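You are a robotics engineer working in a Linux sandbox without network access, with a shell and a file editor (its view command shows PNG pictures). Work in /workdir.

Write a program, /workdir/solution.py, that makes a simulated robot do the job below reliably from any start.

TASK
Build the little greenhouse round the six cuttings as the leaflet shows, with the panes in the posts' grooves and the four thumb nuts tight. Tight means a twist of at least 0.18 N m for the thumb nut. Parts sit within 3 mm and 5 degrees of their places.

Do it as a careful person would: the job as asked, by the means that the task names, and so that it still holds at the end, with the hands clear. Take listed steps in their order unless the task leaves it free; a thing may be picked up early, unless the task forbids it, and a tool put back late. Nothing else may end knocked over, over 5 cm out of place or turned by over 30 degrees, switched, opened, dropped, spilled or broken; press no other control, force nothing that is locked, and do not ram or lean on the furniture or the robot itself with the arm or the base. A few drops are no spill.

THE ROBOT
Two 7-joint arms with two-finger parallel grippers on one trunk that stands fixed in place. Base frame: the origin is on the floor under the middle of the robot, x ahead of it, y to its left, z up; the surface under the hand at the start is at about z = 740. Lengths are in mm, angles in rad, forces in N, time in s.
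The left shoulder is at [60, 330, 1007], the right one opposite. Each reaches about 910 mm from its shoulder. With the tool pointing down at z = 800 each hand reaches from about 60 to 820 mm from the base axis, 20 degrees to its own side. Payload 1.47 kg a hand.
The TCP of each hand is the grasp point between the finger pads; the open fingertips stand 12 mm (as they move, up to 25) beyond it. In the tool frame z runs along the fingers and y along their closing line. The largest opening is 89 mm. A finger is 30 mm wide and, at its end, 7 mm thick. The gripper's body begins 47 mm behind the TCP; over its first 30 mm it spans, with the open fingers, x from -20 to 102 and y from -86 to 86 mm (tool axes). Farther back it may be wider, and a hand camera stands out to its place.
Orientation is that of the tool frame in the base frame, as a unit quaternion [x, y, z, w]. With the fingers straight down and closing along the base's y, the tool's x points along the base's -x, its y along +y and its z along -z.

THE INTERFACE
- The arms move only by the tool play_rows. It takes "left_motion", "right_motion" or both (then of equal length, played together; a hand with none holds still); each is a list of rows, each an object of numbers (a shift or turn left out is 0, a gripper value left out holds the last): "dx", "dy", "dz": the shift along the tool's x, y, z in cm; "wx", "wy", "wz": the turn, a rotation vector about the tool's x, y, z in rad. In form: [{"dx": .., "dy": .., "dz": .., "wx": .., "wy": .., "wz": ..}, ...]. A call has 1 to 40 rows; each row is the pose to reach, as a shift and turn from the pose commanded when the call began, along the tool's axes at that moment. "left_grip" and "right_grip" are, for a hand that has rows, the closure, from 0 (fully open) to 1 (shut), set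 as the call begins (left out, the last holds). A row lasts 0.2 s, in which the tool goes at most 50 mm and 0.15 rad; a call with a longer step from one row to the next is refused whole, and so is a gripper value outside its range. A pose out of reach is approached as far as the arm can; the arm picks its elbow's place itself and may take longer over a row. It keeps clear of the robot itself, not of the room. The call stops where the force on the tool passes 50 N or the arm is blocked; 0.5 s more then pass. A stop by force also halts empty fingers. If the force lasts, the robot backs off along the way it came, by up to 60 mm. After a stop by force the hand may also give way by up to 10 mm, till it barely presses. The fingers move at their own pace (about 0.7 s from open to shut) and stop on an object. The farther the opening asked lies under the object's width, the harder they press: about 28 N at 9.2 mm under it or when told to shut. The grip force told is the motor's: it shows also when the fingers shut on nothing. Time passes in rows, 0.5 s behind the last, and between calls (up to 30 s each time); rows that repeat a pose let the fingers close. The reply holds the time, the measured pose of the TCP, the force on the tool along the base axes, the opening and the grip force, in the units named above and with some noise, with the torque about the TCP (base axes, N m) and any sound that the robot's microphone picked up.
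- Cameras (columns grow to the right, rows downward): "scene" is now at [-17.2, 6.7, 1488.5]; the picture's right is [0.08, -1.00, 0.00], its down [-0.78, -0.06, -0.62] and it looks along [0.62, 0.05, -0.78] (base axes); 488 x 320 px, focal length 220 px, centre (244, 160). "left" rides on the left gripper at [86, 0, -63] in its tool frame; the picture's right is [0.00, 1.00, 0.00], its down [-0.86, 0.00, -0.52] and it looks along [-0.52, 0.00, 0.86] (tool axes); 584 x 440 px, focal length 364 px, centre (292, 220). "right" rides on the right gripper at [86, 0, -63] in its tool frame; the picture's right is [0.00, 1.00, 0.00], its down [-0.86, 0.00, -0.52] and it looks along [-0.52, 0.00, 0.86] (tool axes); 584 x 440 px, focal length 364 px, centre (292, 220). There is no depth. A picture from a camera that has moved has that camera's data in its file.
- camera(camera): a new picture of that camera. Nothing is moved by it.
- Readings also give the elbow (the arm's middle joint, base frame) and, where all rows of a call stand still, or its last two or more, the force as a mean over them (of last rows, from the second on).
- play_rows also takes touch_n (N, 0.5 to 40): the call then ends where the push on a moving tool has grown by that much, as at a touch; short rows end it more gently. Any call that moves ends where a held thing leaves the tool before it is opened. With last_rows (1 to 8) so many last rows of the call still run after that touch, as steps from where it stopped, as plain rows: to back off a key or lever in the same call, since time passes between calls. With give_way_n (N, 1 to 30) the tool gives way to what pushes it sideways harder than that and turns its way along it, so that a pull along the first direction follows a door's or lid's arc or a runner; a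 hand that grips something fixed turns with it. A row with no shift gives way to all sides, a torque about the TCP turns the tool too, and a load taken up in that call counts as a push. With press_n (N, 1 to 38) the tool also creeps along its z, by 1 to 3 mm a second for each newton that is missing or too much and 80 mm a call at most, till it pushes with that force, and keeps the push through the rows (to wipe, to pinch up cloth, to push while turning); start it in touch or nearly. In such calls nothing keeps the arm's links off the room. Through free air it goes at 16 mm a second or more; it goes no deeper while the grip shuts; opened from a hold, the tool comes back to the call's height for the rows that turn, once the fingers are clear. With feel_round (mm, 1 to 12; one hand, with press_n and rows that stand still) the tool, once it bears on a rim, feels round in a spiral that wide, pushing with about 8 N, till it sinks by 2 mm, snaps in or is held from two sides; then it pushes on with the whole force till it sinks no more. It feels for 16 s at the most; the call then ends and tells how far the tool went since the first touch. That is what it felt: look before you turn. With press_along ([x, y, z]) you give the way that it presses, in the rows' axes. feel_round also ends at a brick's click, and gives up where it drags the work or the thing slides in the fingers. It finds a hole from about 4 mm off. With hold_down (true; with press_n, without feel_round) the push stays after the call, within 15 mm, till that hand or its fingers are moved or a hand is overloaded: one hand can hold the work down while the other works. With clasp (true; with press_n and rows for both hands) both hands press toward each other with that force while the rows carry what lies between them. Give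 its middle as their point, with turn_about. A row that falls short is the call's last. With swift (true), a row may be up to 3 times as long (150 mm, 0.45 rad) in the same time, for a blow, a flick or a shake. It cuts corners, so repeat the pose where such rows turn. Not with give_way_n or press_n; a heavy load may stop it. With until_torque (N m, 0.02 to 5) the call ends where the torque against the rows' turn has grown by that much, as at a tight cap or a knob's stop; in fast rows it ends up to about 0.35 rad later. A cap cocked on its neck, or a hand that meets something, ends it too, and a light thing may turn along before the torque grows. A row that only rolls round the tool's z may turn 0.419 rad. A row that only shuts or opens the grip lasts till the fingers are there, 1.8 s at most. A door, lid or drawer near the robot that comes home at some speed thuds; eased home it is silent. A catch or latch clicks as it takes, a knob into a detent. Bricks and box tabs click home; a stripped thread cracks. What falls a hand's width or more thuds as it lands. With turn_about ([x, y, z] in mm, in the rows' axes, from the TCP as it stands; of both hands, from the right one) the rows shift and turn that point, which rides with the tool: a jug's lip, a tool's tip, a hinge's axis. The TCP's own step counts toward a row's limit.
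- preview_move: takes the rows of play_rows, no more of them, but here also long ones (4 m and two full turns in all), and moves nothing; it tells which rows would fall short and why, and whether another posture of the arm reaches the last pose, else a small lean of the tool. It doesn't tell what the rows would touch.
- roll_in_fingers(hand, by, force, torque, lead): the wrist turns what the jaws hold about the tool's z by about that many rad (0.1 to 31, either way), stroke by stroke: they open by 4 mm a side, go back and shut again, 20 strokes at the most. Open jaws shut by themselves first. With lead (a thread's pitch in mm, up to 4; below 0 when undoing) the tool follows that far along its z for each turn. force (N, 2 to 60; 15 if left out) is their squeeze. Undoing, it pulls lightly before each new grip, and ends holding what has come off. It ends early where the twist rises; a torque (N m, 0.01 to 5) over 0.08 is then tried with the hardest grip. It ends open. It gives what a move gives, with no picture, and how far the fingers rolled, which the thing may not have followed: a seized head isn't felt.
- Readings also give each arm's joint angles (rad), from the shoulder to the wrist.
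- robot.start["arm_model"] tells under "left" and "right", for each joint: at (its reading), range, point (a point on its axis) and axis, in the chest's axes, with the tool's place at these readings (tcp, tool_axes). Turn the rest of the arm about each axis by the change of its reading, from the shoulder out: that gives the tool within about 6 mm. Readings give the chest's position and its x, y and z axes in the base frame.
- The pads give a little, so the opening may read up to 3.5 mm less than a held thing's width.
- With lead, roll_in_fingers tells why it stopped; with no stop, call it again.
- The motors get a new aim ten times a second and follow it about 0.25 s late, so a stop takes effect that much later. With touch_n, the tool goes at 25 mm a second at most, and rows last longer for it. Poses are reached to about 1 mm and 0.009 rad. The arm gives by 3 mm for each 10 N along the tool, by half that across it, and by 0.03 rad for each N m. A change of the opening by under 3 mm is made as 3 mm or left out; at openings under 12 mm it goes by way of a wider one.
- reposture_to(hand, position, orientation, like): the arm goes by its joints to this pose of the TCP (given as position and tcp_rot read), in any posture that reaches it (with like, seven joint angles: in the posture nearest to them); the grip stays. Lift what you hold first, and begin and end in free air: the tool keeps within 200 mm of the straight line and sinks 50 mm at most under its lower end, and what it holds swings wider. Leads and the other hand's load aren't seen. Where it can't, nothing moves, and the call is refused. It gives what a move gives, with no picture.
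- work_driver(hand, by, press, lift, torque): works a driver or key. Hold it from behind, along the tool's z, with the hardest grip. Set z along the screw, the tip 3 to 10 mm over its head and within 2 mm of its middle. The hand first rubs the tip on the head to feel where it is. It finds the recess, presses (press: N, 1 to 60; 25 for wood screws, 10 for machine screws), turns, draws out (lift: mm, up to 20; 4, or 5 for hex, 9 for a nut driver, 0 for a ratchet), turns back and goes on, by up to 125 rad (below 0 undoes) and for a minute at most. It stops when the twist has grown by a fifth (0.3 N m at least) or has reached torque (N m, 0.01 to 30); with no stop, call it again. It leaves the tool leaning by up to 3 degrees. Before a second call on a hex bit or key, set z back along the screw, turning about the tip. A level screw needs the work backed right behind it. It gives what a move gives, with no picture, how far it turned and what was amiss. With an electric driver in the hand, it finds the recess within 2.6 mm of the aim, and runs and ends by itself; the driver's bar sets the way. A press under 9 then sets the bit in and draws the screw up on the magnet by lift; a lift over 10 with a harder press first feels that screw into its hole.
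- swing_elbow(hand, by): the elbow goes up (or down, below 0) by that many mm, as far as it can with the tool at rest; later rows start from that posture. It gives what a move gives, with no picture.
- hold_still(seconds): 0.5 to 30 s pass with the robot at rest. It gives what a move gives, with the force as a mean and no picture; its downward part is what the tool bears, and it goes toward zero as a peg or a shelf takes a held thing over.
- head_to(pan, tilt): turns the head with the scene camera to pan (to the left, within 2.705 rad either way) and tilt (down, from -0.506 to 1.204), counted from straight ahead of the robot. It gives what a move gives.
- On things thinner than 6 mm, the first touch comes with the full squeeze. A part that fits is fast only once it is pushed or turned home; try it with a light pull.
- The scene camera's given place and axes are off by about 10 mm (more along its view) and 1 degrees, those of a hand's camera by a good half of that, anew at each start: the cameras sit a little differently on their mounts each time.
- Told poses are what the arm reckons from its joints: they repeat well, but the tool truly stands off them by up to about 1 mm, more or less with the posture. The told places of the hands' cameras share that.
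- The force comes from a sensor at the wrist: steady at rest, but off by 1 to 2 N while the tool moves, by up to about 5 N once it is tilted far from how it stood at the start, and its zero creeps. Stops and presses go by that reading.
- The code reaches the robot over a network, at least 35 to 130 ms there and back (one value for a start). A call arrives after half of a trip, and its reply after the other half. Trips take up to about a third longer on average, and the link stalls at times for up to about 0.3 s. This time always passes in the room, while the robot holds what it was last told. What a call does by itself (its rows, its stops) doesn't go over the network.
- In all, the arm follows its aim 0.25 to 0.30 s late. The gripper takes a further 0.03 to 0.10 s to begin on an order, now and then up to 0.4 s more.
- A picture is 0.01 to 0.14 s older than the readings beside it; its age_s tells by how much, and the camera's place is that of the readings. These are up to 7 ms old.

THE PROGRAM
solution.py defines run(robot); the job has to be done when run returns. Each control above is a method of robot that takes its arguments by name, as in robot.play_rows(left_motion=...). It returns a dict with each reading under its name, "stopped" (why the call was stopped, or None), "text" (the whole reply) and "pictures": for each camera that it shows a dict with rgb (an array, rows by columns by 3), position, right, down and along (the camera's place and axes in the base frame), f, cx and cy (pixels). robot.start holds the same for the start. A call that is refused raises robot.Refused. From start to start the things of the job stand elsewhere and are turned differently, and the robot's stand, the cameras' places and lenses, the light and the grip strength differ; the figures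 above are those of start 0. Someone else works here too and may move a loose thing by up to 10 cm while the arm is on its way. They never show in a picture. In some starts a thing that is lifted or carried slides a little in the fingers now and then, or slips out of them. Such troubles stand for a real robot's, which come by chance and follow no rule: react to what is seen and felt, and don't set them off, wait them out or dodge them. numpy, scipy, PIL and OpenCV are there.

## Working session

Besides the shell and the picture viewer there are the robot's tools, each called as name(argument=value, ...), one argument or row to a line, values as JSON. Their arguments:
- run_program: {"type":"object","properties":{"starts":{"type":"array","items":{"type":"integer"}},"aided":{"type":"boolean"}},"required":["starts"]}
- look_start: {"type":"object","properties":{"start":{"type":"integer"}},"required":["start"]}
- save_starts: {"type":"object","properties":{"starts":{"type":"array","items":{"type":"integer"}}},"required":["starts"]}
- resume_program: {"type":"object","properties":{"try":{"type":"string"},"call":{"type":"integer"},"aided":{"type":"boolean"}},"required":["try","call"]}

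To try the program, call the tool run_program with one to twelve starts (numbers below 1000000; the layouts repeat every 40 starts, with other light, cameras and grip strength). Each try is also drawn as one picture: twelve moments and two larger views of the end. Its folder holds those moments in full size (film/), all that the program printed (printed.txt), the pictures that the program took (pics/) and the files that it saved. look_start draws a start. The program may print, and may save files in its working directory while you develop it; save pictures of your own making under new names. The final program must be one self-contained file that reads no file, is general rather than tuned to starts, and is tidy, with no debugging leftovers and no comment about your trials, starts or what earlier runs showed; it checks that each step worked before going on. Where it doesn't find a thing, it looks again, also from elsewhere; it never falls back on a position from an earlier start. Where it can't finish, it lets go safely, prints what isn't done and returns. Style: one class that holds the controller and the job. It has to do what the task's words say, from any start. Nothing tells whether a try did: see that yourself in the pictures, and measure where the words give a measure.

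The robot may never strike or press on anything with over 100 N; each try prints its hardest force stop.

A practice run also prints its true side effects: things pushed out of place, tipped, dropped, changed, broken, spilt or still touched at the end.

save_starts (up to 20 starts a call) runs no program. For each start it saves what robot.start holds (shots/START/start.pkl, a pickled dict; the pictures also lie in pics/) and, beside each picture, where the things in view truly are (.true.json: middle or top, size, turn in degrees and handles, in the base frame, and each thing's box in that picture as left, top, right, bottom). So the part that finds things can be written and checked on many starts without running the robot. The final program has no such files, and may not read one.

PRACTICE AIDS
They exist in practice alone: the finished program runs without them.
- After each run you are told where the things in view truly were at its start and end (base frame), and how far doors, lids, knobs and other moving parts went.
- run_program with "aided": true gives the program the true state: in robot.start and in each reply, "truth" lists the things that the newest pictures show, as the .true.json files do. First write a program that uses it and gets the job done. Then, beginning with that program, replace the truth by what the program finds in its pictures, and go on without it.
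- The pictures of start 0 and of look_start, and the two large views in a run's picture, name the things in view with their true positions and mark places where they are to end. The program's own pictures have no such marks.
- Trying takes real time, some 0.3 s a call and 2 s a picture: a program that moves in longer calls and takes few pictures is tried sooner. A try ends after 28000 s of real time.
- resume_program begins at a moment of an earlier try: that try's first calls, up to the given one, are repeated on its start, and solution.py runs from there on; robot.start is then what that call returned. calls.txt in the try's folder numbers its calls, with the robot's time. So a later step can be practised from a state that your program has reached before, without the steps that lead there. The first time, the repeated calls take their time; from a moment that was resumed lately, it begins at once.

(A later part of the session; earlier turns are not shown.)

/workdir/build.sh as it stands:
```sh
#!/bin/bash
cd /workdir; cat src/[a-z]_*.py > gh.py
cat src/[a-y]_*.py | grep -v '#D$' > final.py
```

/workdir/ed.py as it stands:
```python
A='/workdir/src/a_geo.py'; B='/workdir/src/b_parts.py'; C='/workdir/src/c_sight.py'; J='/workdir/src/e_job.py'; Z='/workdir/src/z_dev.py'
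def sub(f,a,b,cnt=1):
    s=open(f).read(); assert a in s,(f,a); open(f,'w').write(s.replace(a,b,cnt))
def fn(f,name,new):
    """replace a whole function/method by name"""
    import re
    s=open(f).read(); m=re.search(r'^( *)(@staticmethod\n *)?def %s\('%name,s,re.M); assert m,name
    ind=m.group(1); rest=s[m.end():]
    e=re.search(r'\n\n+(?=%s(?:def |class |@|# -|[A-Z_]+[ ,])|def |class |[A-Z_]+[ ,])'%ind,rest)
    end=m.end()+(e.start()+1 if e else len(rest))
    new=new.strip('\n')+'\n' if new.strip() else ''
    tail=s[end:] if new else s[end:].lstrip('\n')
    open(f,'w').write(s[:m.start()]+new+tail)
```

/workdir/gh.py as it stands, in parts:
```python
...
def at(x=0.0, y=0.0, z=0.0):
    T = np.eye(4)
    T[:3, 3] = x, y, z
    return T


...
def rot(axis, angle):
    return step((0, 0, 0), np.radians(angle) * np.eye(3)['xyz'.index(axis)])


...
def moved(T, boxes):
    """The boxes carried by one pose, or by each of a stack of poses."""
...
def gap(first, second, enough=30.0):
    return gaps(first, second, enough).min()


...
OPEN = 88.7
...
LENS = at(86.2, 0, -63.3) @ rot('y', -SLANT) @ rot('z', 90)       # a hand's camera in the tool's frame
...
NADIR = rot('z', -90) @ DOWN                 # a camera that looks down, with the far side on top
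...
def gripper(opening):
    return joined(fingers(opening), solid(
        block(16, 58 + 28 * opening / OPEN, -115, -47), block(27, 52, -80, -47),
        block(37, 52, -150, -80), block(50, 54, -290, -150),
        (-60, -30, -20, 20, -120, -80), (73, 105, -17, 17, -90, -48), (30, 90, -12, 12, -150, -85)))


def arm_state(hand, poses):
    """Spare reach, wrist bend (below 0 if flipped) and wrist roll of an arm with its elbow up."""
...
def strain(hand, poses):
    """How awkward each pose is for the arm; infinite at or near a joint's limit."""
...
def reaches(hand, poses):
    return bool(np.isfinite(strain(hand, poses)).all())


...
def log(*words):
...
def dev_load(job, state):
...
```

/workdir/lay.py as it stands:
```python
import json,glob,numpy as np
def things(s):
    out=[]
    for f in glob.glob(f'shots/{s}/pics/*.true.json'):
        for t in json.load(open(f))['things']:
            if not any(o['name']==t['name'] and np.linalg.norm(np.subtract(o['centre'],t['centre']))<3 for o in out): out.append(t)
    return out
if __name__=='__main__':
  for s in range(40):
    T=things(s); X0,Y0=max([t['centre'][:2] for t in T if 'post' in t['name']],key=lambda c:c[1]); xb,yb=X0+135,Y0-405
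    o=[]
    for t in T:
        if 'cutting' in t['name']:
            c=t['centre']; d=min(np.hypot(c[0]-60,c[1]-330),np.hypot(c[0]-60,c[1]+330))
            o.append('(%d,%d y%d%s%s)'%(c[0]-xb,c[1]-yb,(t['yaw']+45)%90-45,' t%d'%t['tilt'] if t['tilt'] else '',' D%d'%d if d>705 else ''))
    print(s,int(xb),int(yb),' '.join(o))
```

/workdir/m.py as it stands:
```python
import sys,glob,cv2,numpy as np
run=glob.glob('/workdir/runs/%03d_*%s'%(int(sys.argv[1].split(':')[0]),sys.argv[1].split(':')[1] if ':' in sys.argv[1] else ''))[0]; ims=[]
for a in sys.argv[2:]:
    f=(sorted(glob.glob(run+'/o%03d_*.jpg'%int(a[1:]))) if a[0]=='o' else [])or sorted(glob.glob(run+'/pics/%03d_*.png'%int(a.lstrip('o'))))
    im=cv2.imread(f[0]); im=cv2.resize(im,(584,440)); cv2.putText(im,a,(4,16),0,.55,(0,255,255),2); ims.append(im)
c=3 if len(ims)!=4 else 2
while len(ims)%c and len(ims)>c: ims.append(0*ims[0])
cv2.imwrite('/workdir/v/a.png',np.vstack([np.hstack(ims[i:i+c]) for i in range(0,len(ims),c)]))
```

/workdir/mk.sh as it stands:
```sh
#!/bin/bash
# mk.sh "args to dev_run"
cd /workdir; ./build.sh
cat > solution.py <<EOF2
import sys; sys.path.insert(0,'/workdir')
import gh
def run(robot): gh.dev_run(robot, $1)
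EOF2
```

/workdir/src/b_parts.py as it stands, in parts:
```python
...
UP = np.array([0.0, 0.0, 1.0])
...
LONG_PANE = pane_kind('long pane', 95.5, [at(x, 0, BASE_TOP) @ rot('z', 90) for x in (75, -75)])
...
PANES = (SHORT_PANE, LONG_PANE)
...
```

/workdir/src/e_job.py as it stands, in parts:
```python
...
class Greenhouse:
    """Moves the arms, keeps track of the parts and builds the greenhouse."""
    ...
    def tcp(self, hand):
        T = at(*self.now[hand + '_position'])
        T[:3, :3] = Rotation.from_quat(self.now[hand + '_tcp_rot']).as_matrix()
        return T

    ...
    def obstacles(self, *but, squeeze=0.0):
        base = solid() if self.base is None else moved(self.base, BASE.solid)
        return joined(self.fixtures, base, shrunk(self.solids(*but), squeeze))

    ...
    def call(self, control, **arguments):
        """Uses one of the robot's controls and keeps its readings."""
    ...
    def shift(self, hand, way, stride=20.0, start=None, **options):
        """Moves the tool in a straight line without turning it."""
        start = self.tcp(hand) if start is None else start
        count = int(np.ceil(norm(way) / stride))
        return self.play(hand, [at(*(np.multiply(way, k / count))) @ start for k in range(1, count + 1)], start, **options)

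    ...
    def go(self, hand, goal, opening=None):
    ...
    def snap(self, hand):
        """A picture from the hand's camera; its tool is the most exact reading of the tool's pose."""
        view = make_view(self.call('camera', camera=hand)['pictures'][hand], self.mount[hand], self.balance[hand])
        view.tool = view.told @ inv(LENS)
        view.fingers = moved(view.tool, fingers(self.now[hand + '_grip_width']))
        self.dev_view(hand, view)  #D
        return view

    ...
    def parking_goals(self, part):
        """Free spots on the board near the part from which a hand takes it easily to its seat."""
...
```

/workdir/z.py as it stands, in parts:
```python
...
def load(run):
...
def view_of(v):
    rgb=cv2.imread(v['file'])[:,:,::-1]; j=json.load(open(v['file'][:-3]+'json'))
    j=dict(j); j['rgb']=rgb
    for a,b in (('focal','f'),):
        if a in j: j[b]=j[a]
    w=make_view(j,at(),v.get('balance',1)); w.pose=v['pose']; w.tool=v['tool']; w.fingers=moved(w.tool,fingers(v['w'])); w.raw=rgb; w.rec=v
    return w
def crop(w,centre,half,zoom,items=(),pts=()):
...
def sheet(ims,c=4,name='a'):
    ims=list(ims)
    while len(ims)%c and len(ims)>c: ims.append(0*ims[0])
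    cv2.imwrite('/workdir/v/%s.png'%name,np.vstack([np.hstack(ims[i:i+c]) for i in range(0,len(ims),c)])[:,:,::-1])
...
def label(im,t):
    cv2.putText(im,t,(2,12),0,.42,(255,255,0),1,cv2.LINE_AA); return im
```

View /workdir/runs/036_start211/film.png

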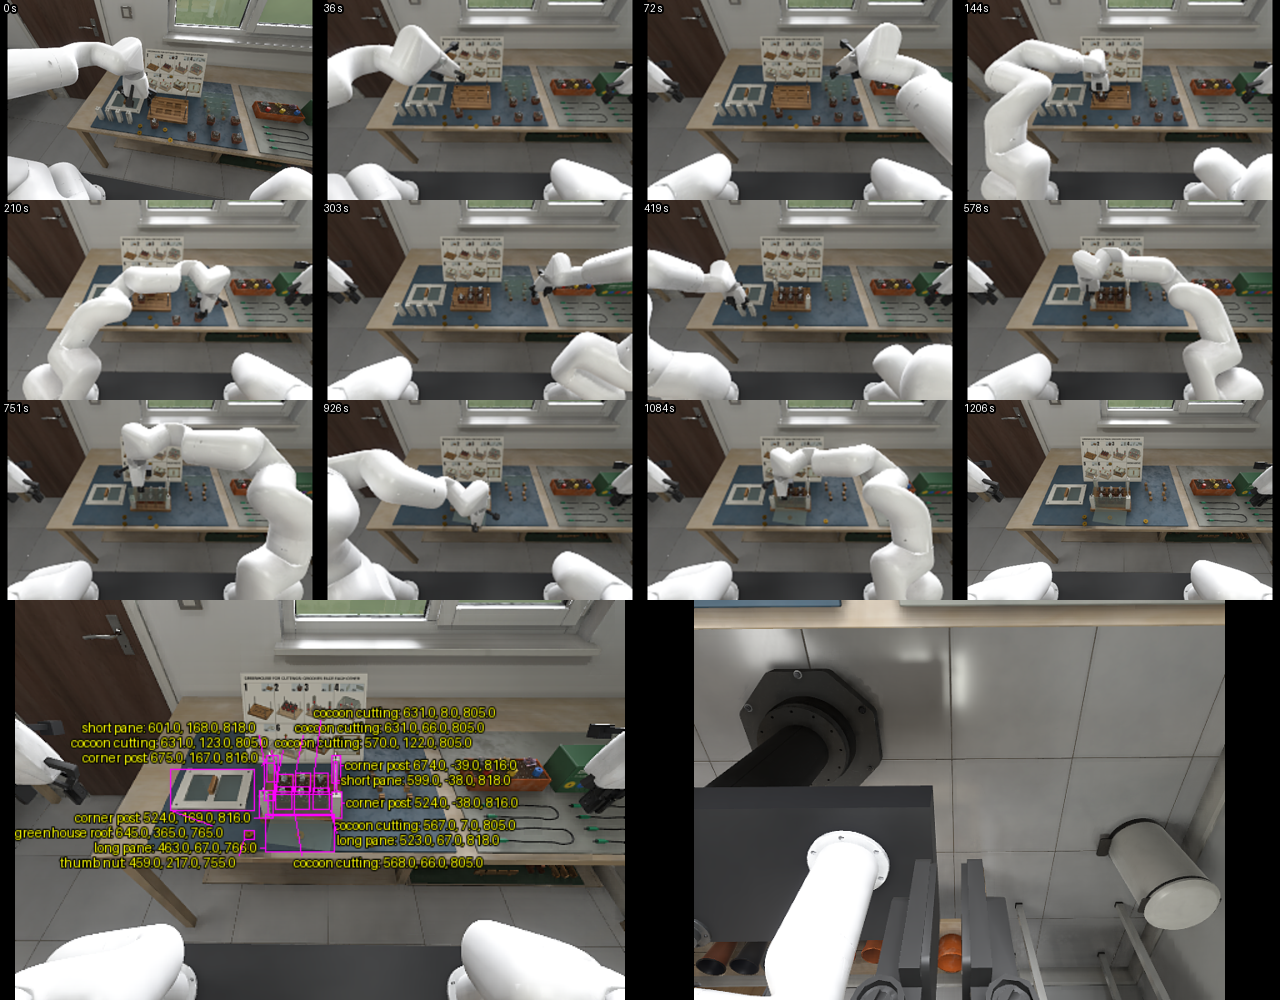

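```bash
cd /workdir && ./mk.sh "0,4,max_setbacks=3" && cat /tmp/s1.txt
```

```text
0 (615,65) drag15 c*0r-50:9 n*0r0:3 Sr0:1 Sr-10:4 Lr0:2 Lr-10:6 Rl0:1 n*0r0:8 43s
Traceback (most recent call last):
  File "/workdir/sim.py", line 58, in <module>
    if __name__=='__main__': main()
                             ~~~~^^
  File "/workdir/sim.py", line 55, in main
    for st in j.stages()[1:-1]: st()
                                ~~^^
  File "/workdir/gh.py", line 2107, in bring_near
    self.work_off(lambda: (self.base - goal)[0, 3] > 4,
    ~~~~~~~~~~~~~^^^^^^^^^^^^^^^^^^^^^^^^^^^^^^^^^^^^^^
  File "/workdir/gh.py", line 2032, in work_off
    act()
    ~~~^^
  File "/workdir/gh.py", line 2108, in <lambda>
    lambda: self.clear_way() if self.near_base(POT, 12) + self.near_base(NUT, 6) else self.slide_base(goal, RIB_GRIPS))
            ~~~~~~~~~~~~~~^^
  File "/workdir/gh.py", line 2078, in clear_way
    self.move_one((self.near_base(POT, 12), self.free_seats(POT)[::-1][:3]), (self.near_base(NUT, 6), []),
    ~~~~~~~~~~~~~^^^^^^^^^^^^^^^^^^^^^^^^^^^^^^^^^^^^^^^^^^^^^^^^^^^^^^^^^^^^^^^^^^^^^^^^^^^^^^^^^^^^^^^^^
  File "/workdir/gh.py", line 2045, in move_one
    move = self.next_move(parts, seats)
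  File "/workdir/sim.py", line 36, in next_move
    return super().next_move(a,b)
           ~~~~~~~~~~~~~~~~~^^^^^
  File "/workdir/gh.py", line 1685, in next_move
    for part in parts if best is None and not (squeeze and parts[0].kind in PANES) else []:
                                                           ~~~~~^^^
IndexError: list index out of range
```

```bash
cd /workdir && cat > p2.py <<'E'
from ed import *
sub(J,'''            for part in parts if best is None and not (squeeze and parts[0].kind in PANES) else []:
                goals = self.parking_goals(part) if part.parked < 4 else []
''','''            for part in parts if best is None else []:
                goals = self.parking_goals(part) if part.parked < 4 and not (squeeze and part.kind in PANES) else []
''')
E
python3 p2.py; ./mk.sh "0,4,max_setbacks=2" && (nohup python3 sim.py $(seq 1 39) > /tmp/s1.txt 2>&1 &) ; grep -n "" runs/036_start211/calls.txt | sed -n '395,420p' | cut -c1-150
```

```text
395:395 647.4 s play_rows
396:396 649.2 s play_rows
397:397 651.1 s play_rows
398:398 656.1 s play_rows
399:399 656.2 s camera
400:400 657.2 s play_rows
401:401 661.0 s play_rows
402:402 661.9 s play_rows
403:403 663.5 s play_rows
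404:404 666.9 s play_rows
405:405 670.1 s play_rows
406:406 670.2 s camera
407:407 673.2 s play_rows
408:408 673.2 s camera
409:409 676.8 s play_rows
410:410 681.2 s play_rows
411:411 681.2 s camera
412:412 685.5 s play_rows
413:413 688.3 s play_rows
414:414 688.3 s camera
415:415 690.9 s play_rows
416:416 691.0 s camera
417:417 693.8 s play_rows
418:418 693.8 s camera
419:419 697.0 s play_rows
420:420 700.7 s reposture_to
```

run_program(
  starts=[211],
  aided=true,
)

```text
start 211: the program ran to its end; ended at 765 s after 454 calls; force stops 0; side effects: none; picture: runs/037_start211/film.png
truly, at the start (base frame, mm): cocoon cutting middle [475.0, 132.0, 791.0], turned -165.0 degrees; cocoon cutting middle [450.0, -213.0, 791.0], turned 174.0 degrees; cocoon cutting middle [455.0, -325.0, 791.0], turned 90.0 degrees; cocoon cutting middle [426.0, -84.0, 791.0], turned -178.0 degrees; cocoon cutting middle [557.0, -196.0, 791.0], turned 172.0 degrees; cocoon cutting middle [579.0, -341.0, 791.0], turned 2.0 degrees; corner post middle [480.0, 470.0, 799.0], turned 0.0 degrees; corner post middle [480.0, 408.0, 799.0], turned -180.0 degrees; corner post middle [480.0, 346.0, 799.0], turned -90.0 degrees; corner post middle [480.0, 284.0, 799.0], turned 90.0 degrees; long pane middle [735.0, -235.0, 796.0], turned -90.0 degrees; long pane middle [690.0, -235.0, 796.0], turned -90.0 degrees; short pane middle [645.0, -235.0, 796.0], turned -90.0 degrees; short pane middle [600.0, -235.0, 796.0], turned -90.0 degrees; greenhouse roof middle [645.0, 365.0, 765.0], turned -90.0 degrees; thumb nut middle [459.0, 217.0, 755.0], turned -172.0 degrees
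truly, at the end (base frame, mm): cocoon cutting middle [568.0, 124.0, 805.0], turned -90.0 degrees; cocoon cutting middle [567.0, 7.0, 805.0], turned -90.0 degrees; cocoon cutting middle [631.0, 66.0, 805.0], turned 90.0 degrees; cocoon cutting middle [569.0, 66.0, 805.0], turned -90.0 degrees; cocoon cutting middle [631.0, 7.0, 805.0], turned 0.0 degrees; cocoon cutting middle [631.0, 123.0, 805.0], turned 0.0 degrees; corner post middle [525.0, -37.0, 816.0], turned 1.0 degrees; corner post middle [676.0, 168.0, 816.0], turned 180.0 degrees; corner post middle [525.0, 168.0, 816.0], turned -91.0 degrees; corner post middle [675.0, -38.0, 816.0], turned 90.0 degrees; long pane middle [676.0, 64.0, 818.0], turned -90.0 degrees; long pane middle [524.0, 65.0, 818.0], turned -90.0 degrees; short pane middle [600.0, 167.0, 818.0], turned 0.0 degrees; short pane middle [600.0, -37.0, 818.0], turned 180.0 degrees; greenhouse roof middle [645.0, 365.0, 765.0], turned -90.0 degrees; thumb nut middle [459.0, 217.0, 755.0], turned -172.0 degrees
Setback: a cutting slipped out
Setback: a cutting is not where it was
ok
calls 454
```

```bash
cd /workdir; awk '/stage 3 done/{p=1} p' runs/037_start211/log.txt | grep -E "move|end|enter|confirm|touched|route|SET" | cut -c1-150; cat /tmp/s1.txt
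```

```text
337 580s move short pane right seat lean 0 0.95 0.00 [-1.72 -299.65 -0.29] 0.15 [-0.16 -103. 21.7]
349 597s  route low 21 harm 42 [36 36 16 16 16 74 149]
352 605s  route low 6 harm 32 [156 156]
356 610s  end 0 -40 0 0 0.848679 [-0.5 -0. 2.] 0.20
362 618s  enter None 9.73 [-0.1, 0.2, -0.3] [-0.03 -0.01 0.01]
363 623s  touched None -2.33 [0.3, 0.0, 2.1]
370 630s  confirm short pane 0.75 [-0. 0.18 0.02] [-0.15 -0.05 -0.09] err [-1.6 0.1 -1.4] yaw -0 tilt 0/0
370 630s move short pane right seat lean -10 3.94 1.31 [45.29 -299.31 1.37] 0.07 [0.37 103. 23.34]
380 642s  route low 25 harm 86 [36 37 57 110 126 156 137 132 149]
383 651s  route HIGH 12 harm 60 [170 191 167 96]
385 656s  end 0 40 -100 0 0.8704249 [-2.14 -0. -0.64] 0.60
385 656s  route low 12 harm 47 [50 51 109 149]
391 666s  enter None 9.22 [-0.2, 0.1, -0.8] [-0.01 0.04 -0.02]
392 671s  touched None 0.89 [-0.9, -1.3, 6.2]
397 676s  confirm short pane 0.73 [0. -0.04 0.62] [0.67 -0.04 0.] err [-0.5 -0.1 -1.6] yaw -0 tilt 1/0
397 676s move long pane right seat lean 0 1.69 0.73 [89.75 -297.79 1.97] 0.07 [-75. 0.36 24.28]
406 687s  route low 21 harm 75 [36 63 113 146 136 136 149]
409 696s  route low 6 harm 64 [156 156]
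413 700s  end -40 0 0 0 0.9258992 [-0.5 -0.01 2.5] -0.00
419 707s  enter None 9.22 [0.0, -0.2, -0.7] [0.1 -0.01 0.]
420 712s  touched None -2.58 [0.1, 0.1, 1.9]
427 719s  confirm long pane 0.64 [0. 0.01 -0.04] [-0.44 -0.06 -0.26] err [-0.8 0.1 -1.5] yaw -0 tilt 0/0
427 719s move long pane right seat lean -10 5.02 2.94 [136.14 -298.55 1.99] 0.32 [75. -0.27 23.91]
437 733s  route low 23 harm 69 [36 46 53 103 146 156 146 149]
440 742s  route low 8 harm 35 [148 156 99]
442 745s  end 40 -60 -50 0 0.8468841 [-0.15 -0. 2.06] -0.60
448 754s  enter None 9.73 [0.7, 0.4, -0.8] [-0.01 0.03 0.]
449 759s  touched None -1.70 [-0.1, -0.2, 2.2]
454 765s  confirm long pane 0.75 [0. -0.05 0.26] [0.31 0.23 -0.15] err [-1.2 1.7 -1.4] yaw -0 tilt 1/0
1 (715,15) n*0l0:3 drag95 c_r-80:23 c*0l-50:17 n*0r15:11 pr20:3 Sr0:1 Sr15:2 Lr-5~5:3 Lr20~16:23 Rl5:1 n*0l-10:7 44s
2 (715,65) drag115 c*0r-20:7 n*0l45:20 Sr0:1 Sr-10:4 Lr-5~5:4 Lr20~16:22 Rl5:2 36s
3 (715,15) drag95 c_r-80:23 c*0l-40:12 n*0l0:9 pr20:3 Sr0:1 Sr15:2 Lr-5~5:3 Lr20~16:23 Rl-5:2 n*0r5:4 45s
4 (715,-35) n*0r0:4 drag100 c*10r-55:9 Sr0:1 Sr5:1 Lr0~5:3 Lr-5~16:14 Rl5:1 n*0r5:5 42s
5 (715,-35) n*0r0:3 drag100 c*0r10:2 n*0r10:6 Sr0:1 Sr5:1 Lr0~5:3 Lr-5~16:14 Rl10:2 n*0r5:5 35s
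6 (665,115) drag80 c*0r20~12:8 Sr0:1 Sr20:11 Lr5:2 Lr20~5:13 Rl0:1 n*0r0:3 n*0r20:9 33s
7 (665,65) drag65 c*0r0:2 c*0r20~22:12 n*0r5:5 Sr0:1 Sr-10:4 Lr0:2 Lr-10~5:8 Rl0:1 34s
8 (665,-35) drag50 c*0r-50:9 n*0r5:4 Sr0:1 Sr5:1 Lr-5:2 Lr-5~5:4 Rl0:1 n*0r0:4 46s
9 (715,-35) drag100 c*0r-10:2 Sr0:1 Sr5:1 Lr0~5:3 Lr-5~16:14 Rl0:1 n*0r5:5 31s
10 (615,-35) n*0r0:4 Sr0:1 Sr5:1 Lr-5:2 Lr-5:2 Rl0:2 34s
11 (615,65) drag15 n*0r0:3 Sr0:1 Sr-10:4 Lr0:2 Lr-10:6 Rl0:1 29s
12 (715,-35) drag100 Sr0:1 Sr5:1 Lr0~5:3 Lr-5~16:14 Rl5:1 n*0r0:7 n*0r10:7 28s
13 (665,15) drag45 c*0r-55:16 Sr0:1 Sr15:2 Lr0:2 Lr-10~5:8 Rl0:1 34s
14 (565,-85) n*0r0:3 pr20:3 Sr0:1 Sr0:1 Lr-5:2 Lr-5:2 Rl0:1 n*0l0:7 38s
15 (665,115) drag80 c*0r20~12:9 n*0r0:7 Sr0:1 Sr20:11 Lr5:2 Lr20~5:13 Rl0:1 n*0r0:3 n*0r0:3 37s
16 (615,15) c_r-80:17 c*0l35:11 Sr0:1 Sr15:2 Lr0:2 Lr-10:4 Rl0:1 n*0r0:4 48s
17 (665,115) n*0l0:3 drag80 c*0l30~12:8 c*0r30~12:12 n*0r0:3 Sr0:1 Sr20:11 Lr5:2 Lr20~5:13 Rl0:1 39s
18 (715,65) drag115 c_r-80:19 c*0l-50:14 c*0r30~30:25 n*0l0:4 Sr0:1 Sr-10:4 Lr-5~5:4 Lr20~16:22 Rl5:1 n*0r5:4 48s
```

```bash
cd /workdir && awk '$2>735 && $2<960 && $4=="camera"{printf "%s@%s ",$1,$2}' runs/036_start211/calls.txt; echo; awk '$4=="camera"{n++; if($2>735 && $2<960) printf "%d ",n}' runs/036_start211/calls.txt; echo; ls runs/036_start211/pics | grep png | sed -n '135,190p' | tr '\n' ' '; cat runs/036_start211/pics/$(ls runs/036_start211/pics | grep json | sed -n 150p)
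```

```text
437@735.1 440@739.2 443@741.6 446@750.6 448@751.7 450@753.2 452@754.8 454@756.1 456@757.3 461@763.7 463@765.0 465@766.8 471@774.8 473@776.2 475@777.8 480@785.8 482@787.3 484@788.9 486@790.1 488@791.4 495@806.1 514@850.1 516@851.7 518@854.9 520@860.0 524@869.2 526@872.3 529@879.4 531@882.4 533@885.3 535@888.1 537@891.1 540@902.2 542@905.3 544@908.1 546@910.8 548@913.8 551@926.5 553@930.0 556@934.4 559@937.2 562@944.3 567@950.1 
148 149 150 151 152 153 154 155 156 157 158 159 160 161 162 163 164 165 166 167 168 169 170 171 172 173 174 175 176 177 178 179 180 181 182 183 184 185 186 187 188 189 190 
436_right.png 438_right.png 444_right.png 451_left.png 453_left.png 457_right.png 460_right.png 462_right.png 464_right.png 468_right.png 472_right.png 474_right.png 476_right.png 478_right.png 480_right.png 482_right.png 484_right.png 487_right.png 490_right.png 494_right.png 496_right.png 498_right.png 500_right.png 502_right.png 504_right.png 509_right.png 511_right.png 513_right.png 519_right.png 521_right.png 523_right.png 528_right.png 530_right.png 532_right.png 535_right.png 537_right.png 544_right.png 564_right.png 566_right.png 568_right.png 570_right.png 574_left.png 576_left.png 580_left.png 582_left.png 584_left.png 586_left.png 588_left.png 591_left.png 593_left.png 595_left.png 597_left.png 599_left.png 603_left.png 605_left.png 608_left.png {"position": [649.1, -114.0, 964.7], "right": [1.0, -0.0094, -0.0024], "down": [-0.0067, -0.853, 0.522], "along": [-0.0069, -0.5219, -0.853], "f": 364.4, "cx": 292.0, "cy": 220.0, "age_s": 0.036}
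```

```bash
cd /workdir && python3 m.py 36:211 474 476 484 487 490 494 504 511 521
```

```text
(no output)
```

View /workdir/v/a.png

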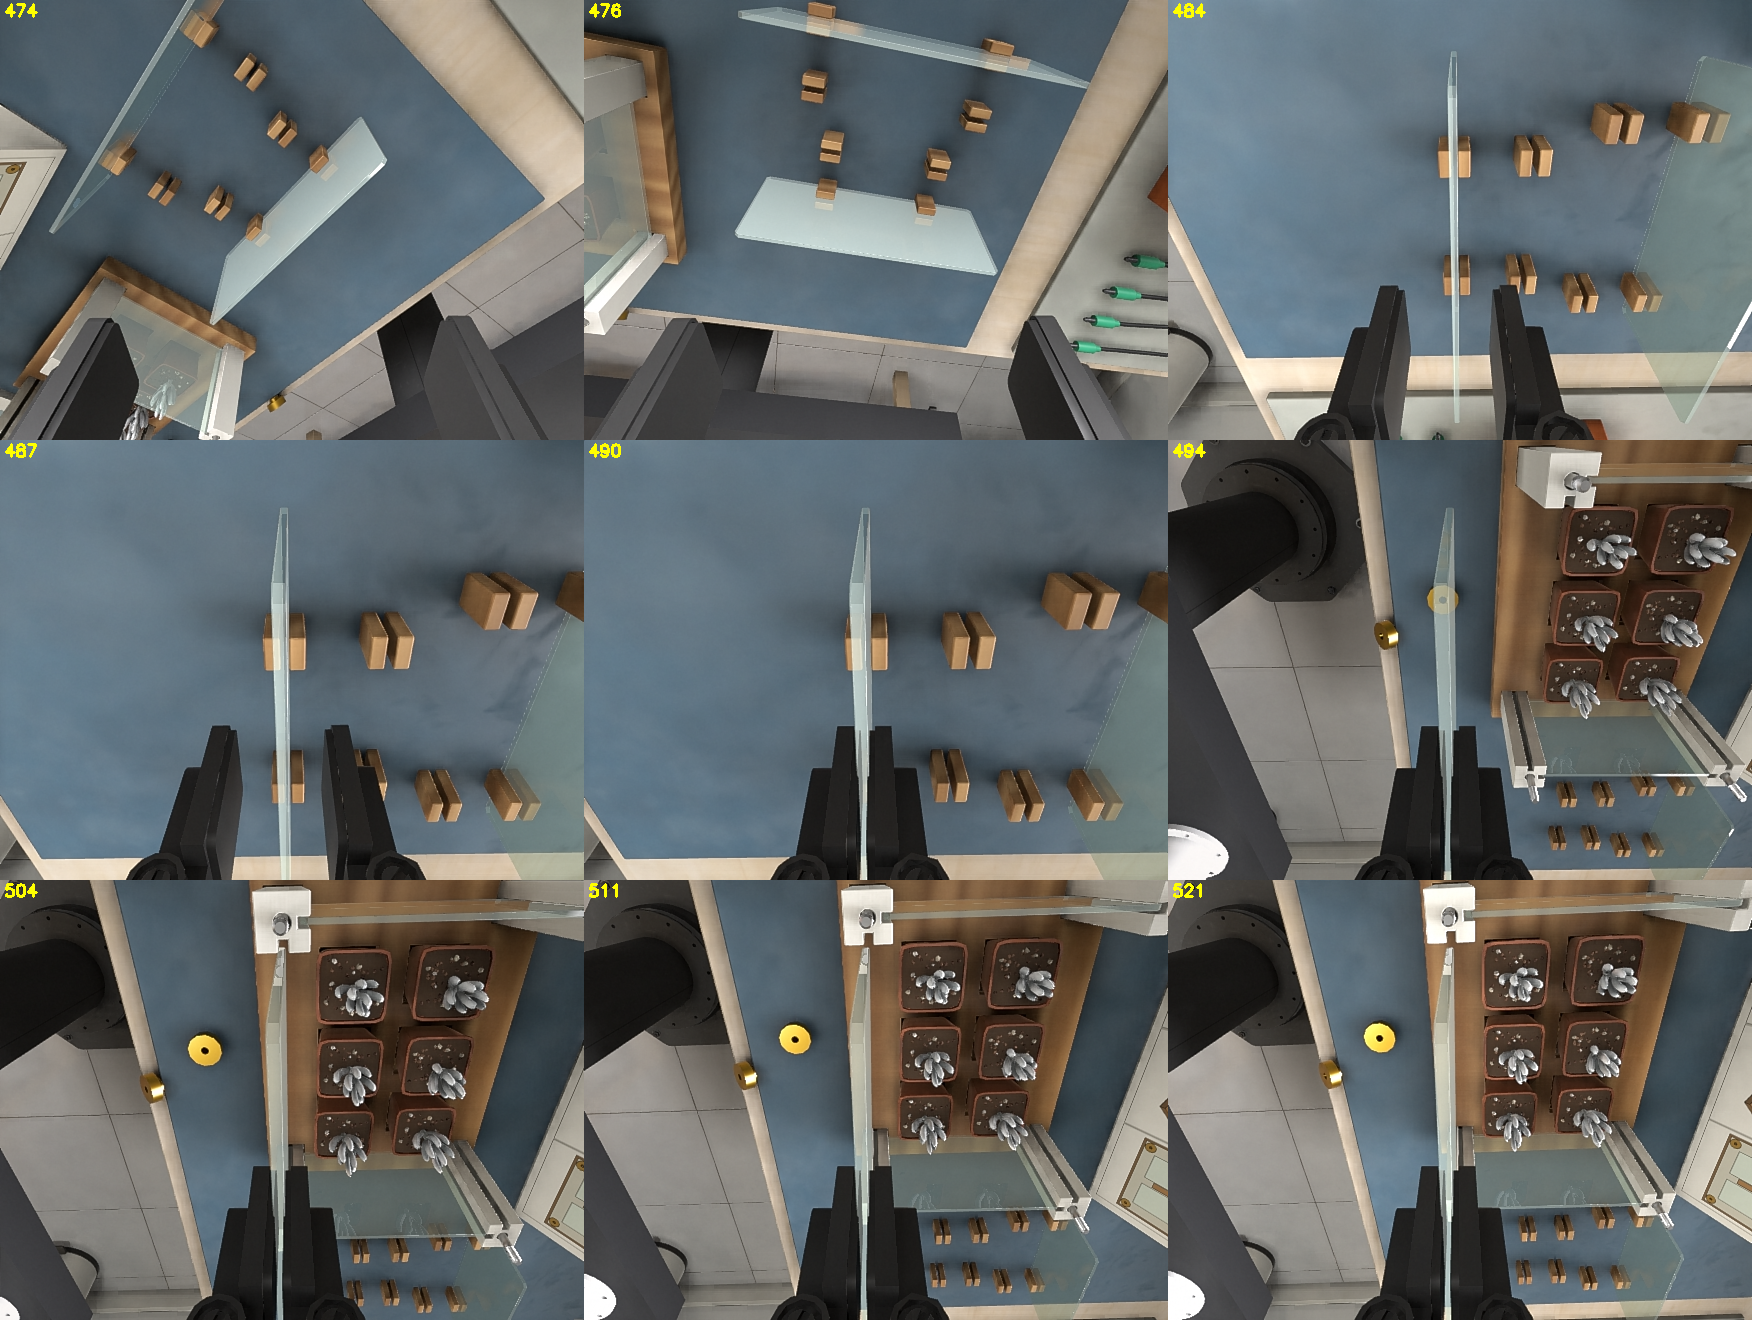

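```bash
cd /workdir && awk '{d=$2-p; p=$2; if($1>=372 && $1<=515) printf "%s:%s%.1f ",$1,substr($4,1,1),d}' runs/036_start211/calls.txt; echo; echo;  awk '{d=$2-p; p=$2; if($1>=409 && $1<=427) printf "%s:%s%.1f ",$1,substr($4,1,1),d}' runs/037_start211/calls.txt
```

```text
372:p1.4 373:c0.1 374:p1.7 375:p2.9 376:p1.4 377:p0.9 378:p1.2 379:c0.0 380:p1.8 381:c0.0 382:p1.7 383:c0.1 384:p1.3 385:p3.3 386:p1.6 387:p0.9 388:p1.2 389:c0.0 390:p1.3 391:c0.1 392:p1.6 393:c0.1 394:p1.3 395:p3.1 396:p1.8 397:p1.9 398:p5.0 399:c0.1 400:p1.0 401:p3.8 402:p0.9 403:p1.6 404:p3.4 405:p3.2 406:c0.1 407:p3.0 408:c0.0 409:p3.6 410:p4.4 411:c0.0 412:p4.3 413:p2.8 414:c0.0 415:p2.6 416:c0.1 417:p2.8 418:c0.0 419:p3.2 420:r3.7 421:p4.8 422:c0.0 423:p7.1 424:p4.0 425:c0.1 426:p3.0 427:c0.0 428:p2.6 429:c0.1 430:p2.6 431:c0.0 432:p3.0 433:c0.1 434:p5.7 435:c0.0 436:p1.2 437:c0.1 438:p1.3 439:p2.7 440:c0.1 441:p1.0 442:p1.4 443:c0.0 444:p3.2 445:p5.8 446:c0.0 447:p1.1 448:c0.0 449:p1.5 450:c0.0 451:p1.5 452:c0.1 453:p1.2 454:c0.1 455:p1.1 456:c0.1 457:p2.9 458:p1.4 459:p0.8 460:p1.2 461:c0.1 462:p1.3 463:c0.0 464:p1.8 465:c0.0 466:p1.2 467:p3.1 468:p1.6 469:p0.9 470:p1.1 471:c0.1 472:p1.4 473:c0.0 474:p1.6 475:c0.0 476:p1.3 477:p3.6 478:p1.8 479:p1.3 480:c0.0 481:p1.4 482:c0.1 483:p1.5 484:c0.1 485:p1.2 486:c0.0 487:p1.3 488:c0.0 489:p1.3 490:p3.4 491:p1.3 492:p1.8 493:p5.1 494:p1.8 495:c0.0 496:p5.1 497:p1.3 498:p1.8 499:p5.0 500:p1.2 501:p1.8 502:p4.9 503:p1.3 504:p1.8 505:p4.9 506:p1.3 507:p1.8 508:p4.9 509:p1.3 510:p1.8 511:p0.9 512:p1.6 513:p1.2 514:c0.1 515:p1.6 

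409:c0.1 410:p2.6 411:c0.1 412:p1.1 413:c0.1 414:p1.4 415:c0.0 416:p1.6 417:c0.0 418:p1.2 419:p3.2 420:p5.2 421:p1.8 422:p1.0 423:p1.6 424:p1.2 425:c0.0 426:p1.6 427:c0.0 
```

```bash
cd /workdir && cat >> exp.py <<'E'

def e10(job):
    job.now = job.robot.start
    h = 'right'; job.opening[h] = 0
    def say(t): log(t, job.tcp(h)[:3, 3], job.now[h + '_wrist_force'], job.now[h + '_wrist_torque'], job.now[h + '_grip_width'])
    say('start')
    def side():
        point = np.array([524, 165, 870.]); T = at(*point) @ rot('z', -25) @ rot('y', -48) @ at(z=200) @ NADIR @ inv(LENS)
        log('reach', reaches('left', T)); job.go('left', T, OPEN); job.snap('left')
    side(); say('looked')
    for k in range(12):
        job.shift(h, -2 * UP, 2); job.call('hold_still', seconds=0.5); say('step %d' % k)
        if k in (3, 7, 11): job.snap('left')
    job.snap(h)
    job.shift(h, 24 * UP, 3); say('up'); job.snap('left')
    for k in range(2):
        log(job.shift(h, -18.5 * UP, 1.5, touch_n=3)); say('fast'); job.shift(h, 18 * UP, 3); say('up')
E
head -5 exp.py; ./mk.sh "99,99,state='/workdir/runs/037_start211/state3.pkl',script='e10(job)'"
```

```text
from gh import *
import gh
def truth(name,near):
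    ts=[t for t in DEV.truth if name in t['name']]
    return min(ts,key=lambda t:norm(np.array(t['centre'])-near))
```

resume_program(
  try="036_start211",
  call=374,
  aided=true,
)

```text
start 211: the program ran to its end; ended at 622 s after 0 calls; force stops 0; side effects: gh pane1 is still touched; picture: runs/038_start211/film.png
truly, at the start (base frame, mm): cocoon cutting middle [475.0, 132.0, 791.0], turned -165.0 degrees; cocoon cutting middle [450.0, -213.0, 791.0], turned 174.0 degrees; cocoon cutting middle [455.0, -325.0, 791.0], turned 90.0 degrees; cocoon cutting middle [426.0, -84.0, 791.0], turned -178.0 degrees; cocoon cutting middle [557.0, -196.0, 791.0], turned 172.0 degrees; cocoon cutting middle [579.0, -341.0, 791.0], turned 2.0 degrees; corner post middle [480.0, 470.0, 799.0], turned 0.0 degrees; corner post middle [480.0, 408.0, 799.0], turned -180.0 degrees; corner post middle [480.0, 346.0, 799.0], turned -90.0 degrees; corner post middle [480.0, 284.0, 799.0], turned 90.0 degrees; long pane middle [735.0, -235.0, 796.0], turned -90.0 degrees; long pane middle [690.0, -235.0, 796.0], turned -90.0 degrees; short pane middle [645.0, -235.0, 796.0], turned -90.0 degrees; short pane middle [600.0, -235.0, 796.0], turned -90.0 degrees; greenhouse roof middle [645.0, 365.0, 765.0], turned -90.0 degrees; thumb nut middle [459.0, 217.0, 755.0], turned -172.0 degrees
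truly, at the end (base frame, mm): cocoon cutting middle [568.0, 123.0, 805.0], turned -90.0 degrees; cocoon cutting middle [567.0, 7.0, 805.0], turned -90.0 degrees; cocoon cutting middle [631.0, 66.0, 805.0], turned 90.0 degrees; cocoon cutting middle [631.0, 8.0, 805.0], turned -90.0 degrees; cocoon cutting middle [568.0, 66.0, 805.0], turned -91.0 degrees; cocoon cutting middle [631.0, 123.0, 805.0], turned 90.0 degrees; corner post middle [524.0, -38.0, 816.0], turned 0.0 degrees; corner post middle [675.0, 167.0, 816.0], turned -180.0 degrees; corner post middle [525.0, 168.0, 816.0], turned -90.0 degrees; corner post middle [674.0, -39.0, 816.0], turned 90.0 degrees; long pane middle [735.0, -235.0, 796.0], turned -90.0 degrees; long pane middle [523.0, 66.0, 926.0], turned -91.0 degrees; short pane middle [601.0, 168.0, 818.0], turned 0.0 degrees; short pane middle [598.0, -38.0, 818.0], turned 179.0 degrees; greenhouse roof middle [645.0, 365.0, 765.0], turned -90.0 degrees; thumb nut middle [459.0, 217.0, 755.0], turned -172.0 degrees
FAILED Setback('the left hand did not arrive (no clear way)')
calls 337
```

```bash
cd /workdir && head -3 runs/038_start211/log.txt | cut -c1-250; cat > t21.py <<'E'
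from z import *
job=Greenhouse(SimpleNamespace(start={})); dev_load(job,'runs/037_start211/state3.pkl')
for b in (-25,-45,-65,-90):
  for tilt in (30,40,48,60):
    for d in (200,250):
      T = at(524,165,870.) @ rot('z', b) @ rot('y', -tilt) @ at(z=d) @ NADIR @ inv(LENS)
      print(b,tilt,d,np.ravel(arm_state('left',T)),gap(moved(T,gripper(OPEN)),job.obstacles()),T[:3,3])
E
python3 t21.py | awk '{print}' | head -32
```

```text
337 622s start [522.7 95.8 977.8] [0.0, 0.2, -1.2] [-0.01, -0.01, 0.02] 2.80
337 622s reach False
337 622s  short [430.93 208.4 907.25] [0.89 -0.42 -0.19] [0.17 -0.08 0.98] [494.73 -53.13 -173.24] [129.85 -221.04 -245.03] [17.33 -77.79 -20.96] [-29.62 -31.23 -2.01 127.02 -1.09 84.28 -31.] clock: 621.6 left_position: [328.4, 500.1, 1080.9] left_tc
-25 30 200 [ 493.67  -14.73 -174.32] 30.0 [445.92 201.41 937.16]
-25 30 250 [515.72 -11.55 144.02] 30.0 [423.26 211.97 980.46]
-25 40 200 [ 495.17  -33.59 -170.93] 30.0 [436.54 205.78 921.18]
-25 40 250 [ 537.91  -20.11 -177.09] 30.0 [407.41 219.37 959.48]
-25 48 200 [ 494.73  -53.13 -173.24] 30.0 [430.93 208.4  907.25]
-25 48 250 [ 535.39  -36.48 -171.38] 30.0 [397.26 224.1  940.71]
-25 60 200 [ 502.71  -90.83 -179.89] 30.0 [425.95 210.72 885.09]
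-25 60 250 [ 551.56  -80.73 -175.37] 30.0 [386.7  229.02 910.09]
-45 30 200 [ 457.08  -37.69 -132.18] 30.0 [463.08 225.92 937.16]
-45 30 250 [ 463.27   39.91 -116.87] 30.0 [445.41 243.59 980.46]
-45 40 200 [ 472.44  -53.34 -147.6 ] 30.0 [455.76 233.24 921.18]
-45 40 250 [ 490.74   54.31 -134.92] 30.0 [433.04 255.96 959.48]
-45 48 200 [ 473.76  -67.62 -158.4 ] 30.0 [451.39 237.61 907.25]
-45 48 250 [ 498.58  -68.32 -148.34] 30.0 [425.12 263.88 940.71]
-45 60 200 [ 456.58  -88.45 -173.83] 30.0 [447.5  241.5  885.09]
-45 60 250 [ 483.77   88.57 -168.83] 30.0 [416.88 272.12 910.09]
-65 30 200 [ 367.96   60.63 -132.32] 30.0 [487.59 243.08 937.16]
-65 30 250 [ 361.32   66.08 -125.56] 30.0 [477.03 265.74 980.46]
-65 40 200 [ 373.61   70.82 -144.47] 30.0 [483.22 252.46 921.18]
-65 40 250 [ 371.95   75.54 -138.52] 30.0 [469.63 281.59 959.48]
-65 48 200 [ 370.04   79.26 -152.97] 30.0 [480.6  258.07 907.25]
-65 48 250 [ 371.22   83.25 -147.9 ] 30.0 [464.9  291.74 940.71]
-65 60 200 [ 351.7    91.64 -163.91] 30.0 [478.28 263.05 885.09]
-65 60 250 [ 354.76   94.32 -160.33] 30.0 [459.98 302.3  910.09]
-90 30 200 [ 234.42   80.79 -134.54] 30.0 [524.   251.15 937.16]
-90 30 250 [ 218.17   86.52 -130.66] 30.0 [524.   276.15 980.46]
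-90 40 200 [ 227.81   88.08 -141.36] 30.0 [524.   261.5  921.18]
-90 40 250 [ 212.59   93.34 -137.71] 30.0 [524.   293.64 959.48]
-90 48 200 [ 219.17   94.03 -145.96] 30.0 [524.   267.69 907.25]
-90 48 250 [ 204.36   98.85 -142.49] 30.0 [524.   304.84 940.71]
-90 60 200 [ 201.29  103.05 -151.6 ] 30.0 [524.   273.19 885.09]
-90 60 250 [ 186.42  107.17 -148.38] 30.0 [524.   316.49 910.09]
```

```bash
cd /workdir && cat > t21.py <<'E'
from z import *
o=[]
for b in (0,-20,-40,180,200,220):
  for tilt in (35,45):
    for turn in range(0,360,20):
      T = at(524,165,870.) @ rot('z', b) @ rot('y', -tilt) @ rot('z',turn) @ at(z=210) @ NADIR @ inv(LENS)
      o.append((strain('left',T)[0],b,tilt,turn,T[:3,3],T[:3,2]))
for x in sorted(o,key=lambda x:x[0])[:12]: print(x)
E
python3 t21.py
```

```text
(np.float64(0.02417403598527306), 180, 35, 180, array([554.2 , 165.  , 984.65]), array([-0.07, -0.  , -1.  ]))
(np.float64(0.031504231579421914), 200, 35, 180, array([552.37, 175.33, 984.65]), array([-0.06, -0.02, -1.  ]))
(np.float64(0.0649497606913319), 220, 35, 180, array([547.13, 184.41, 984.65]), array([-0.05, -0.04, -1.  ]))
(np.float64(0.2124165119708517), 180, 35, 160, array([556.22, 179.03, 983.23]), array([-0.09, -0.18, -0.98]))
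(np.float64(0.21242510558967004), 200, 35, 160, array([549.48, 189.21, 983.23]), array([-0.03, -0.2 , -0.98]))
(np.float64(0.21566388833970457), 220, 35, 160, array([539.66, 196.46, 983.23]), array([ 0.04, -0.2 , -0.98]))
(np.float64(0.22687568215286183), 180, 35, 200, array([556.22, 150.97, 983.23]), array([-0.09,  0.18, -0.98]))
(np.float64(0.2675609512166906), 200, 35, 200, array([559.08, 162.83, 983.23]), array([-0.15,  0.13, -0.98]))
(np.float64(0.3071947591313254), 180, 45, 180, array([573.65, 165.  , 977.67]), array([-0.24, -0.  , -0.97]))
(np.float64(0.3115505820056489), 200, 45, 180, array([570.65, 181.98, 977.67]), array([-0.22, -0.08, -0.97]))
(np.float64(0.3309130340585475), 220, 45, 180, array([562.03, 196.91, 977.67]), array([-0.18, -0.15, -0.97]))
(np.float64(0.36278699778930823), 220, 35, 200, array([557.7 , 174.96, 983.23]), array([-0.18,  0.08, -0.98]))
```

```bash
cd /workdir && python3 - <<'E'
s=open('exp.py').read()
s=s.replace("    side(); say('looked')\n","    job.snap(h)\n").replace("if k in (3, 7, 11): job.snap('left')","if k in (3, 7): job.snap(h)").replace("say('up'); job.snap('left')","say('up'); job.snap(h)")
open('exp.py','w').write(s)
E
```

```text
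(no output)
```

resume_program(
  try="036_start211",
  call=374,
)

```text
start 211: the program ran to its end; ended at 656 s after 34 calls; force stops 0; side effects: gh pane1 is still touched; picture: runs/039_start211/film.png
truly, at the start (base frame, mm): cocoon cutting middle [475.0, 132.0, 791.0], turned -165.0 degrees; cocoon cutting middle [450.0, -213.0, 791.0], turned 174.0 degrees; cocoon cutting middle [455.0, -325.0, 791.0], turned 90.0 degrees; cocoon cutting middle [426.0, -84.0, 791.0], turned -178.0 degrees; cocoon cutting middle [557.0, -196.0, 791.0], turned 172.0 degrees; cocoon cutting middle [579.0, -341.0, 791.0], turned 2.0 degrees; corner post middle [480.0, 470.0, 799.0], turned 0.0 degrees; corner post middle [480.0, 408.0, 799.0], turned -180.0 degrees; corner post middle [480.0, 346.0, 799.0], turned -90.0 degrees; corner post middle [480.0, 284.0, 799.0], turned 90.0 degrees; long pane middle [735.0, -235.0, 796.0], turned -90.0 degrees; long pane middle [690.0, -235.0, 796.0], turned -90.0 degrees; short pane middle [645.0, -235.0, 796.0], turned -90.0 degrees; short pane middle [600.0, -235.0, 796.0], turned -90.0 degrees; greenhouse roof middle [645.0, 365.0, 765.0], turned -90.0 degrees; thumb nut middle [459.0, 217.0, 755.0], turned -172.0 degrees
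truly, at the end (base frame, mm): cocoon cutting middle [568.0, 123.0, 805.0], turned -90.0 degrees; cocoon cutting middle [567.0, 7.0, 805.0], turned -90.0 degrees; cocoon cutting middle [631.0, 66.0, 805.0], turned 90.0 degrees; cocoon cutting middle [631.0, 8.0, 805.0], turned -90.0 degrees; cocoon cutting middle [568.0, 66.0, 805.0], turned -91.0 degrees; cocoon cutting middle [631.0, 123.0, 805.0], turned 90.0 degrees; corner post middle [524.0, -38.0, 816.0], turned 2.0 degrees; corner post middle [675.0, 167.0, 816.0], turned -180.0 degrees; corner post middle [525.0, 168.0, 816.0], turned -90.0 degrees; corner post middle [674.0, -39.0, 816.0], turned 90.0 degrees; long pane middle [735.0, -235.0, 796.0], turned -90.0 degrees; long pane middle [524.0, 66.0, 930.0], turned -91.0 degrees; short pane middle [601.0, 168.0, 818.0], turned 0.0 degrees; short pane middle [598.0, -38.0, 818.0], turned 179.0 degrees; greenhouse roof middle [645.0, 365.0, 765.0], turned -90.0 degrees; thumb nut middle [459.0, 217.0, 755.0], turned -172.0 degrees
ok
calls 371
```

```bash
cd /workdir && cut -c1-150 runs/039_start211/log.txt; ls runs/039_start211/pics | grep png | tail -6
```

```text
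337 622s start [522.7 95.8 977.8] [0.0, 0.2, -1.2] [-0.01, -0.01, 0.02] 2.80
340 624s step 0 [522.9 95.7 976.3] [0.0, 0.1, -0.9] [0.01, -0.01, 0.02] 2.80
342 625s step 1 [523. 95.8 974.2] [0.0, -0.1, -0.8] [0.03, -0.02, 0.03] 2.80
344 627s step 2 [523.1 95.9 971.8] [0.1, -0.3, -0.4] [0.07, 0.0, 0.03] 2.80
346 629s step 3 [522.9 96.1 970.4] [0.1, 0.1, -0.7] [0.01, 0.0, 0.03] 2.80
349 631s step 4 [523.2 96.1 968.] [0.3, 0.3, -0.7] [-0.03, 0.03, 0.02] 2.80
351 633s step 5 [523. 96. 965.9] [0.0, 0.0, -0.5] [0.03, -0.01, 0.02] 2.80
353 634s step 6 [523.3 96.5 964.3] [0.2, 1.1, 0.6] [0.0, 0.01, 0.02] 2.80
355 636s step 7 [522.8 97.1 963.8] [0.4, 1.9, 2.4] [-0.17, 0.04, 0.03] 2.80
358 638s step 8 [522.3 97.4 963.3] [0.5, 2.8, 3.9] [-0.25, 0.03, 0.05] 2.80
360 640s step 9 [522.8 97.7 962.7] [0.1, 1.8, 7.1] [-0.32, 0.11, 0.02] 2.80
362 642s step 10 [522.7 97.7 962.6] [0.0, 1.4, 8.5] [-0.3, 0.08, 0.02] 2.80
364 644s step 11 [522.8 97.7 962.5] [-0.1, 0.7, 11.1] [-0.33, 0.12, 0.01] 2.80
366 646s up [523.2 95.9 978.] [0.1, -0.2, -1.5] [0.06, 0.0, 0.02] 2.80
368 649s None
368 649s fast [523.6 96.1 959.3] [0.0, -0.1, -0.8] [0.04, -0.01, 0.03] 2.80
369 651s up [522.7 96.2 977.7] [0.4, -0.1, -0.6] [0.04, 0.05, 0.02] 2.80
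370 654s touch@13
370 654s fast [523. 97. 963.1] [-0.2, 1.0, 0.6] [-0.01, -0.04, 0.02] 2.80
371 656s up [523. 96.1 981.6] [0.0, -0.2, -0.7] [0.04, -0.01, 0.02] 2.80
421_right.png
430_right.png
439_right.png
448_right.png
450_right.png
```

```bash
cd /workdir && cat > t22.py <<'E'
from z import *
V=load('39'); ims=[]
for n,v in V.items():
    w=view_of(v); ims.append(label(crop(w,(283,75),(40,70),4),str(n)))
V=load('37')
for n in (413,):
    w=view_of(V[n]); part=LONG_PANE; T=w.tool@V[n]['held'][1]
    ims.append(label(crop(w,(283,105),(40,70),4,[(part.edges,T)]),str(n)))
sheet(ims,6)
E
python3 t22.py
```

```text
(no output)
```

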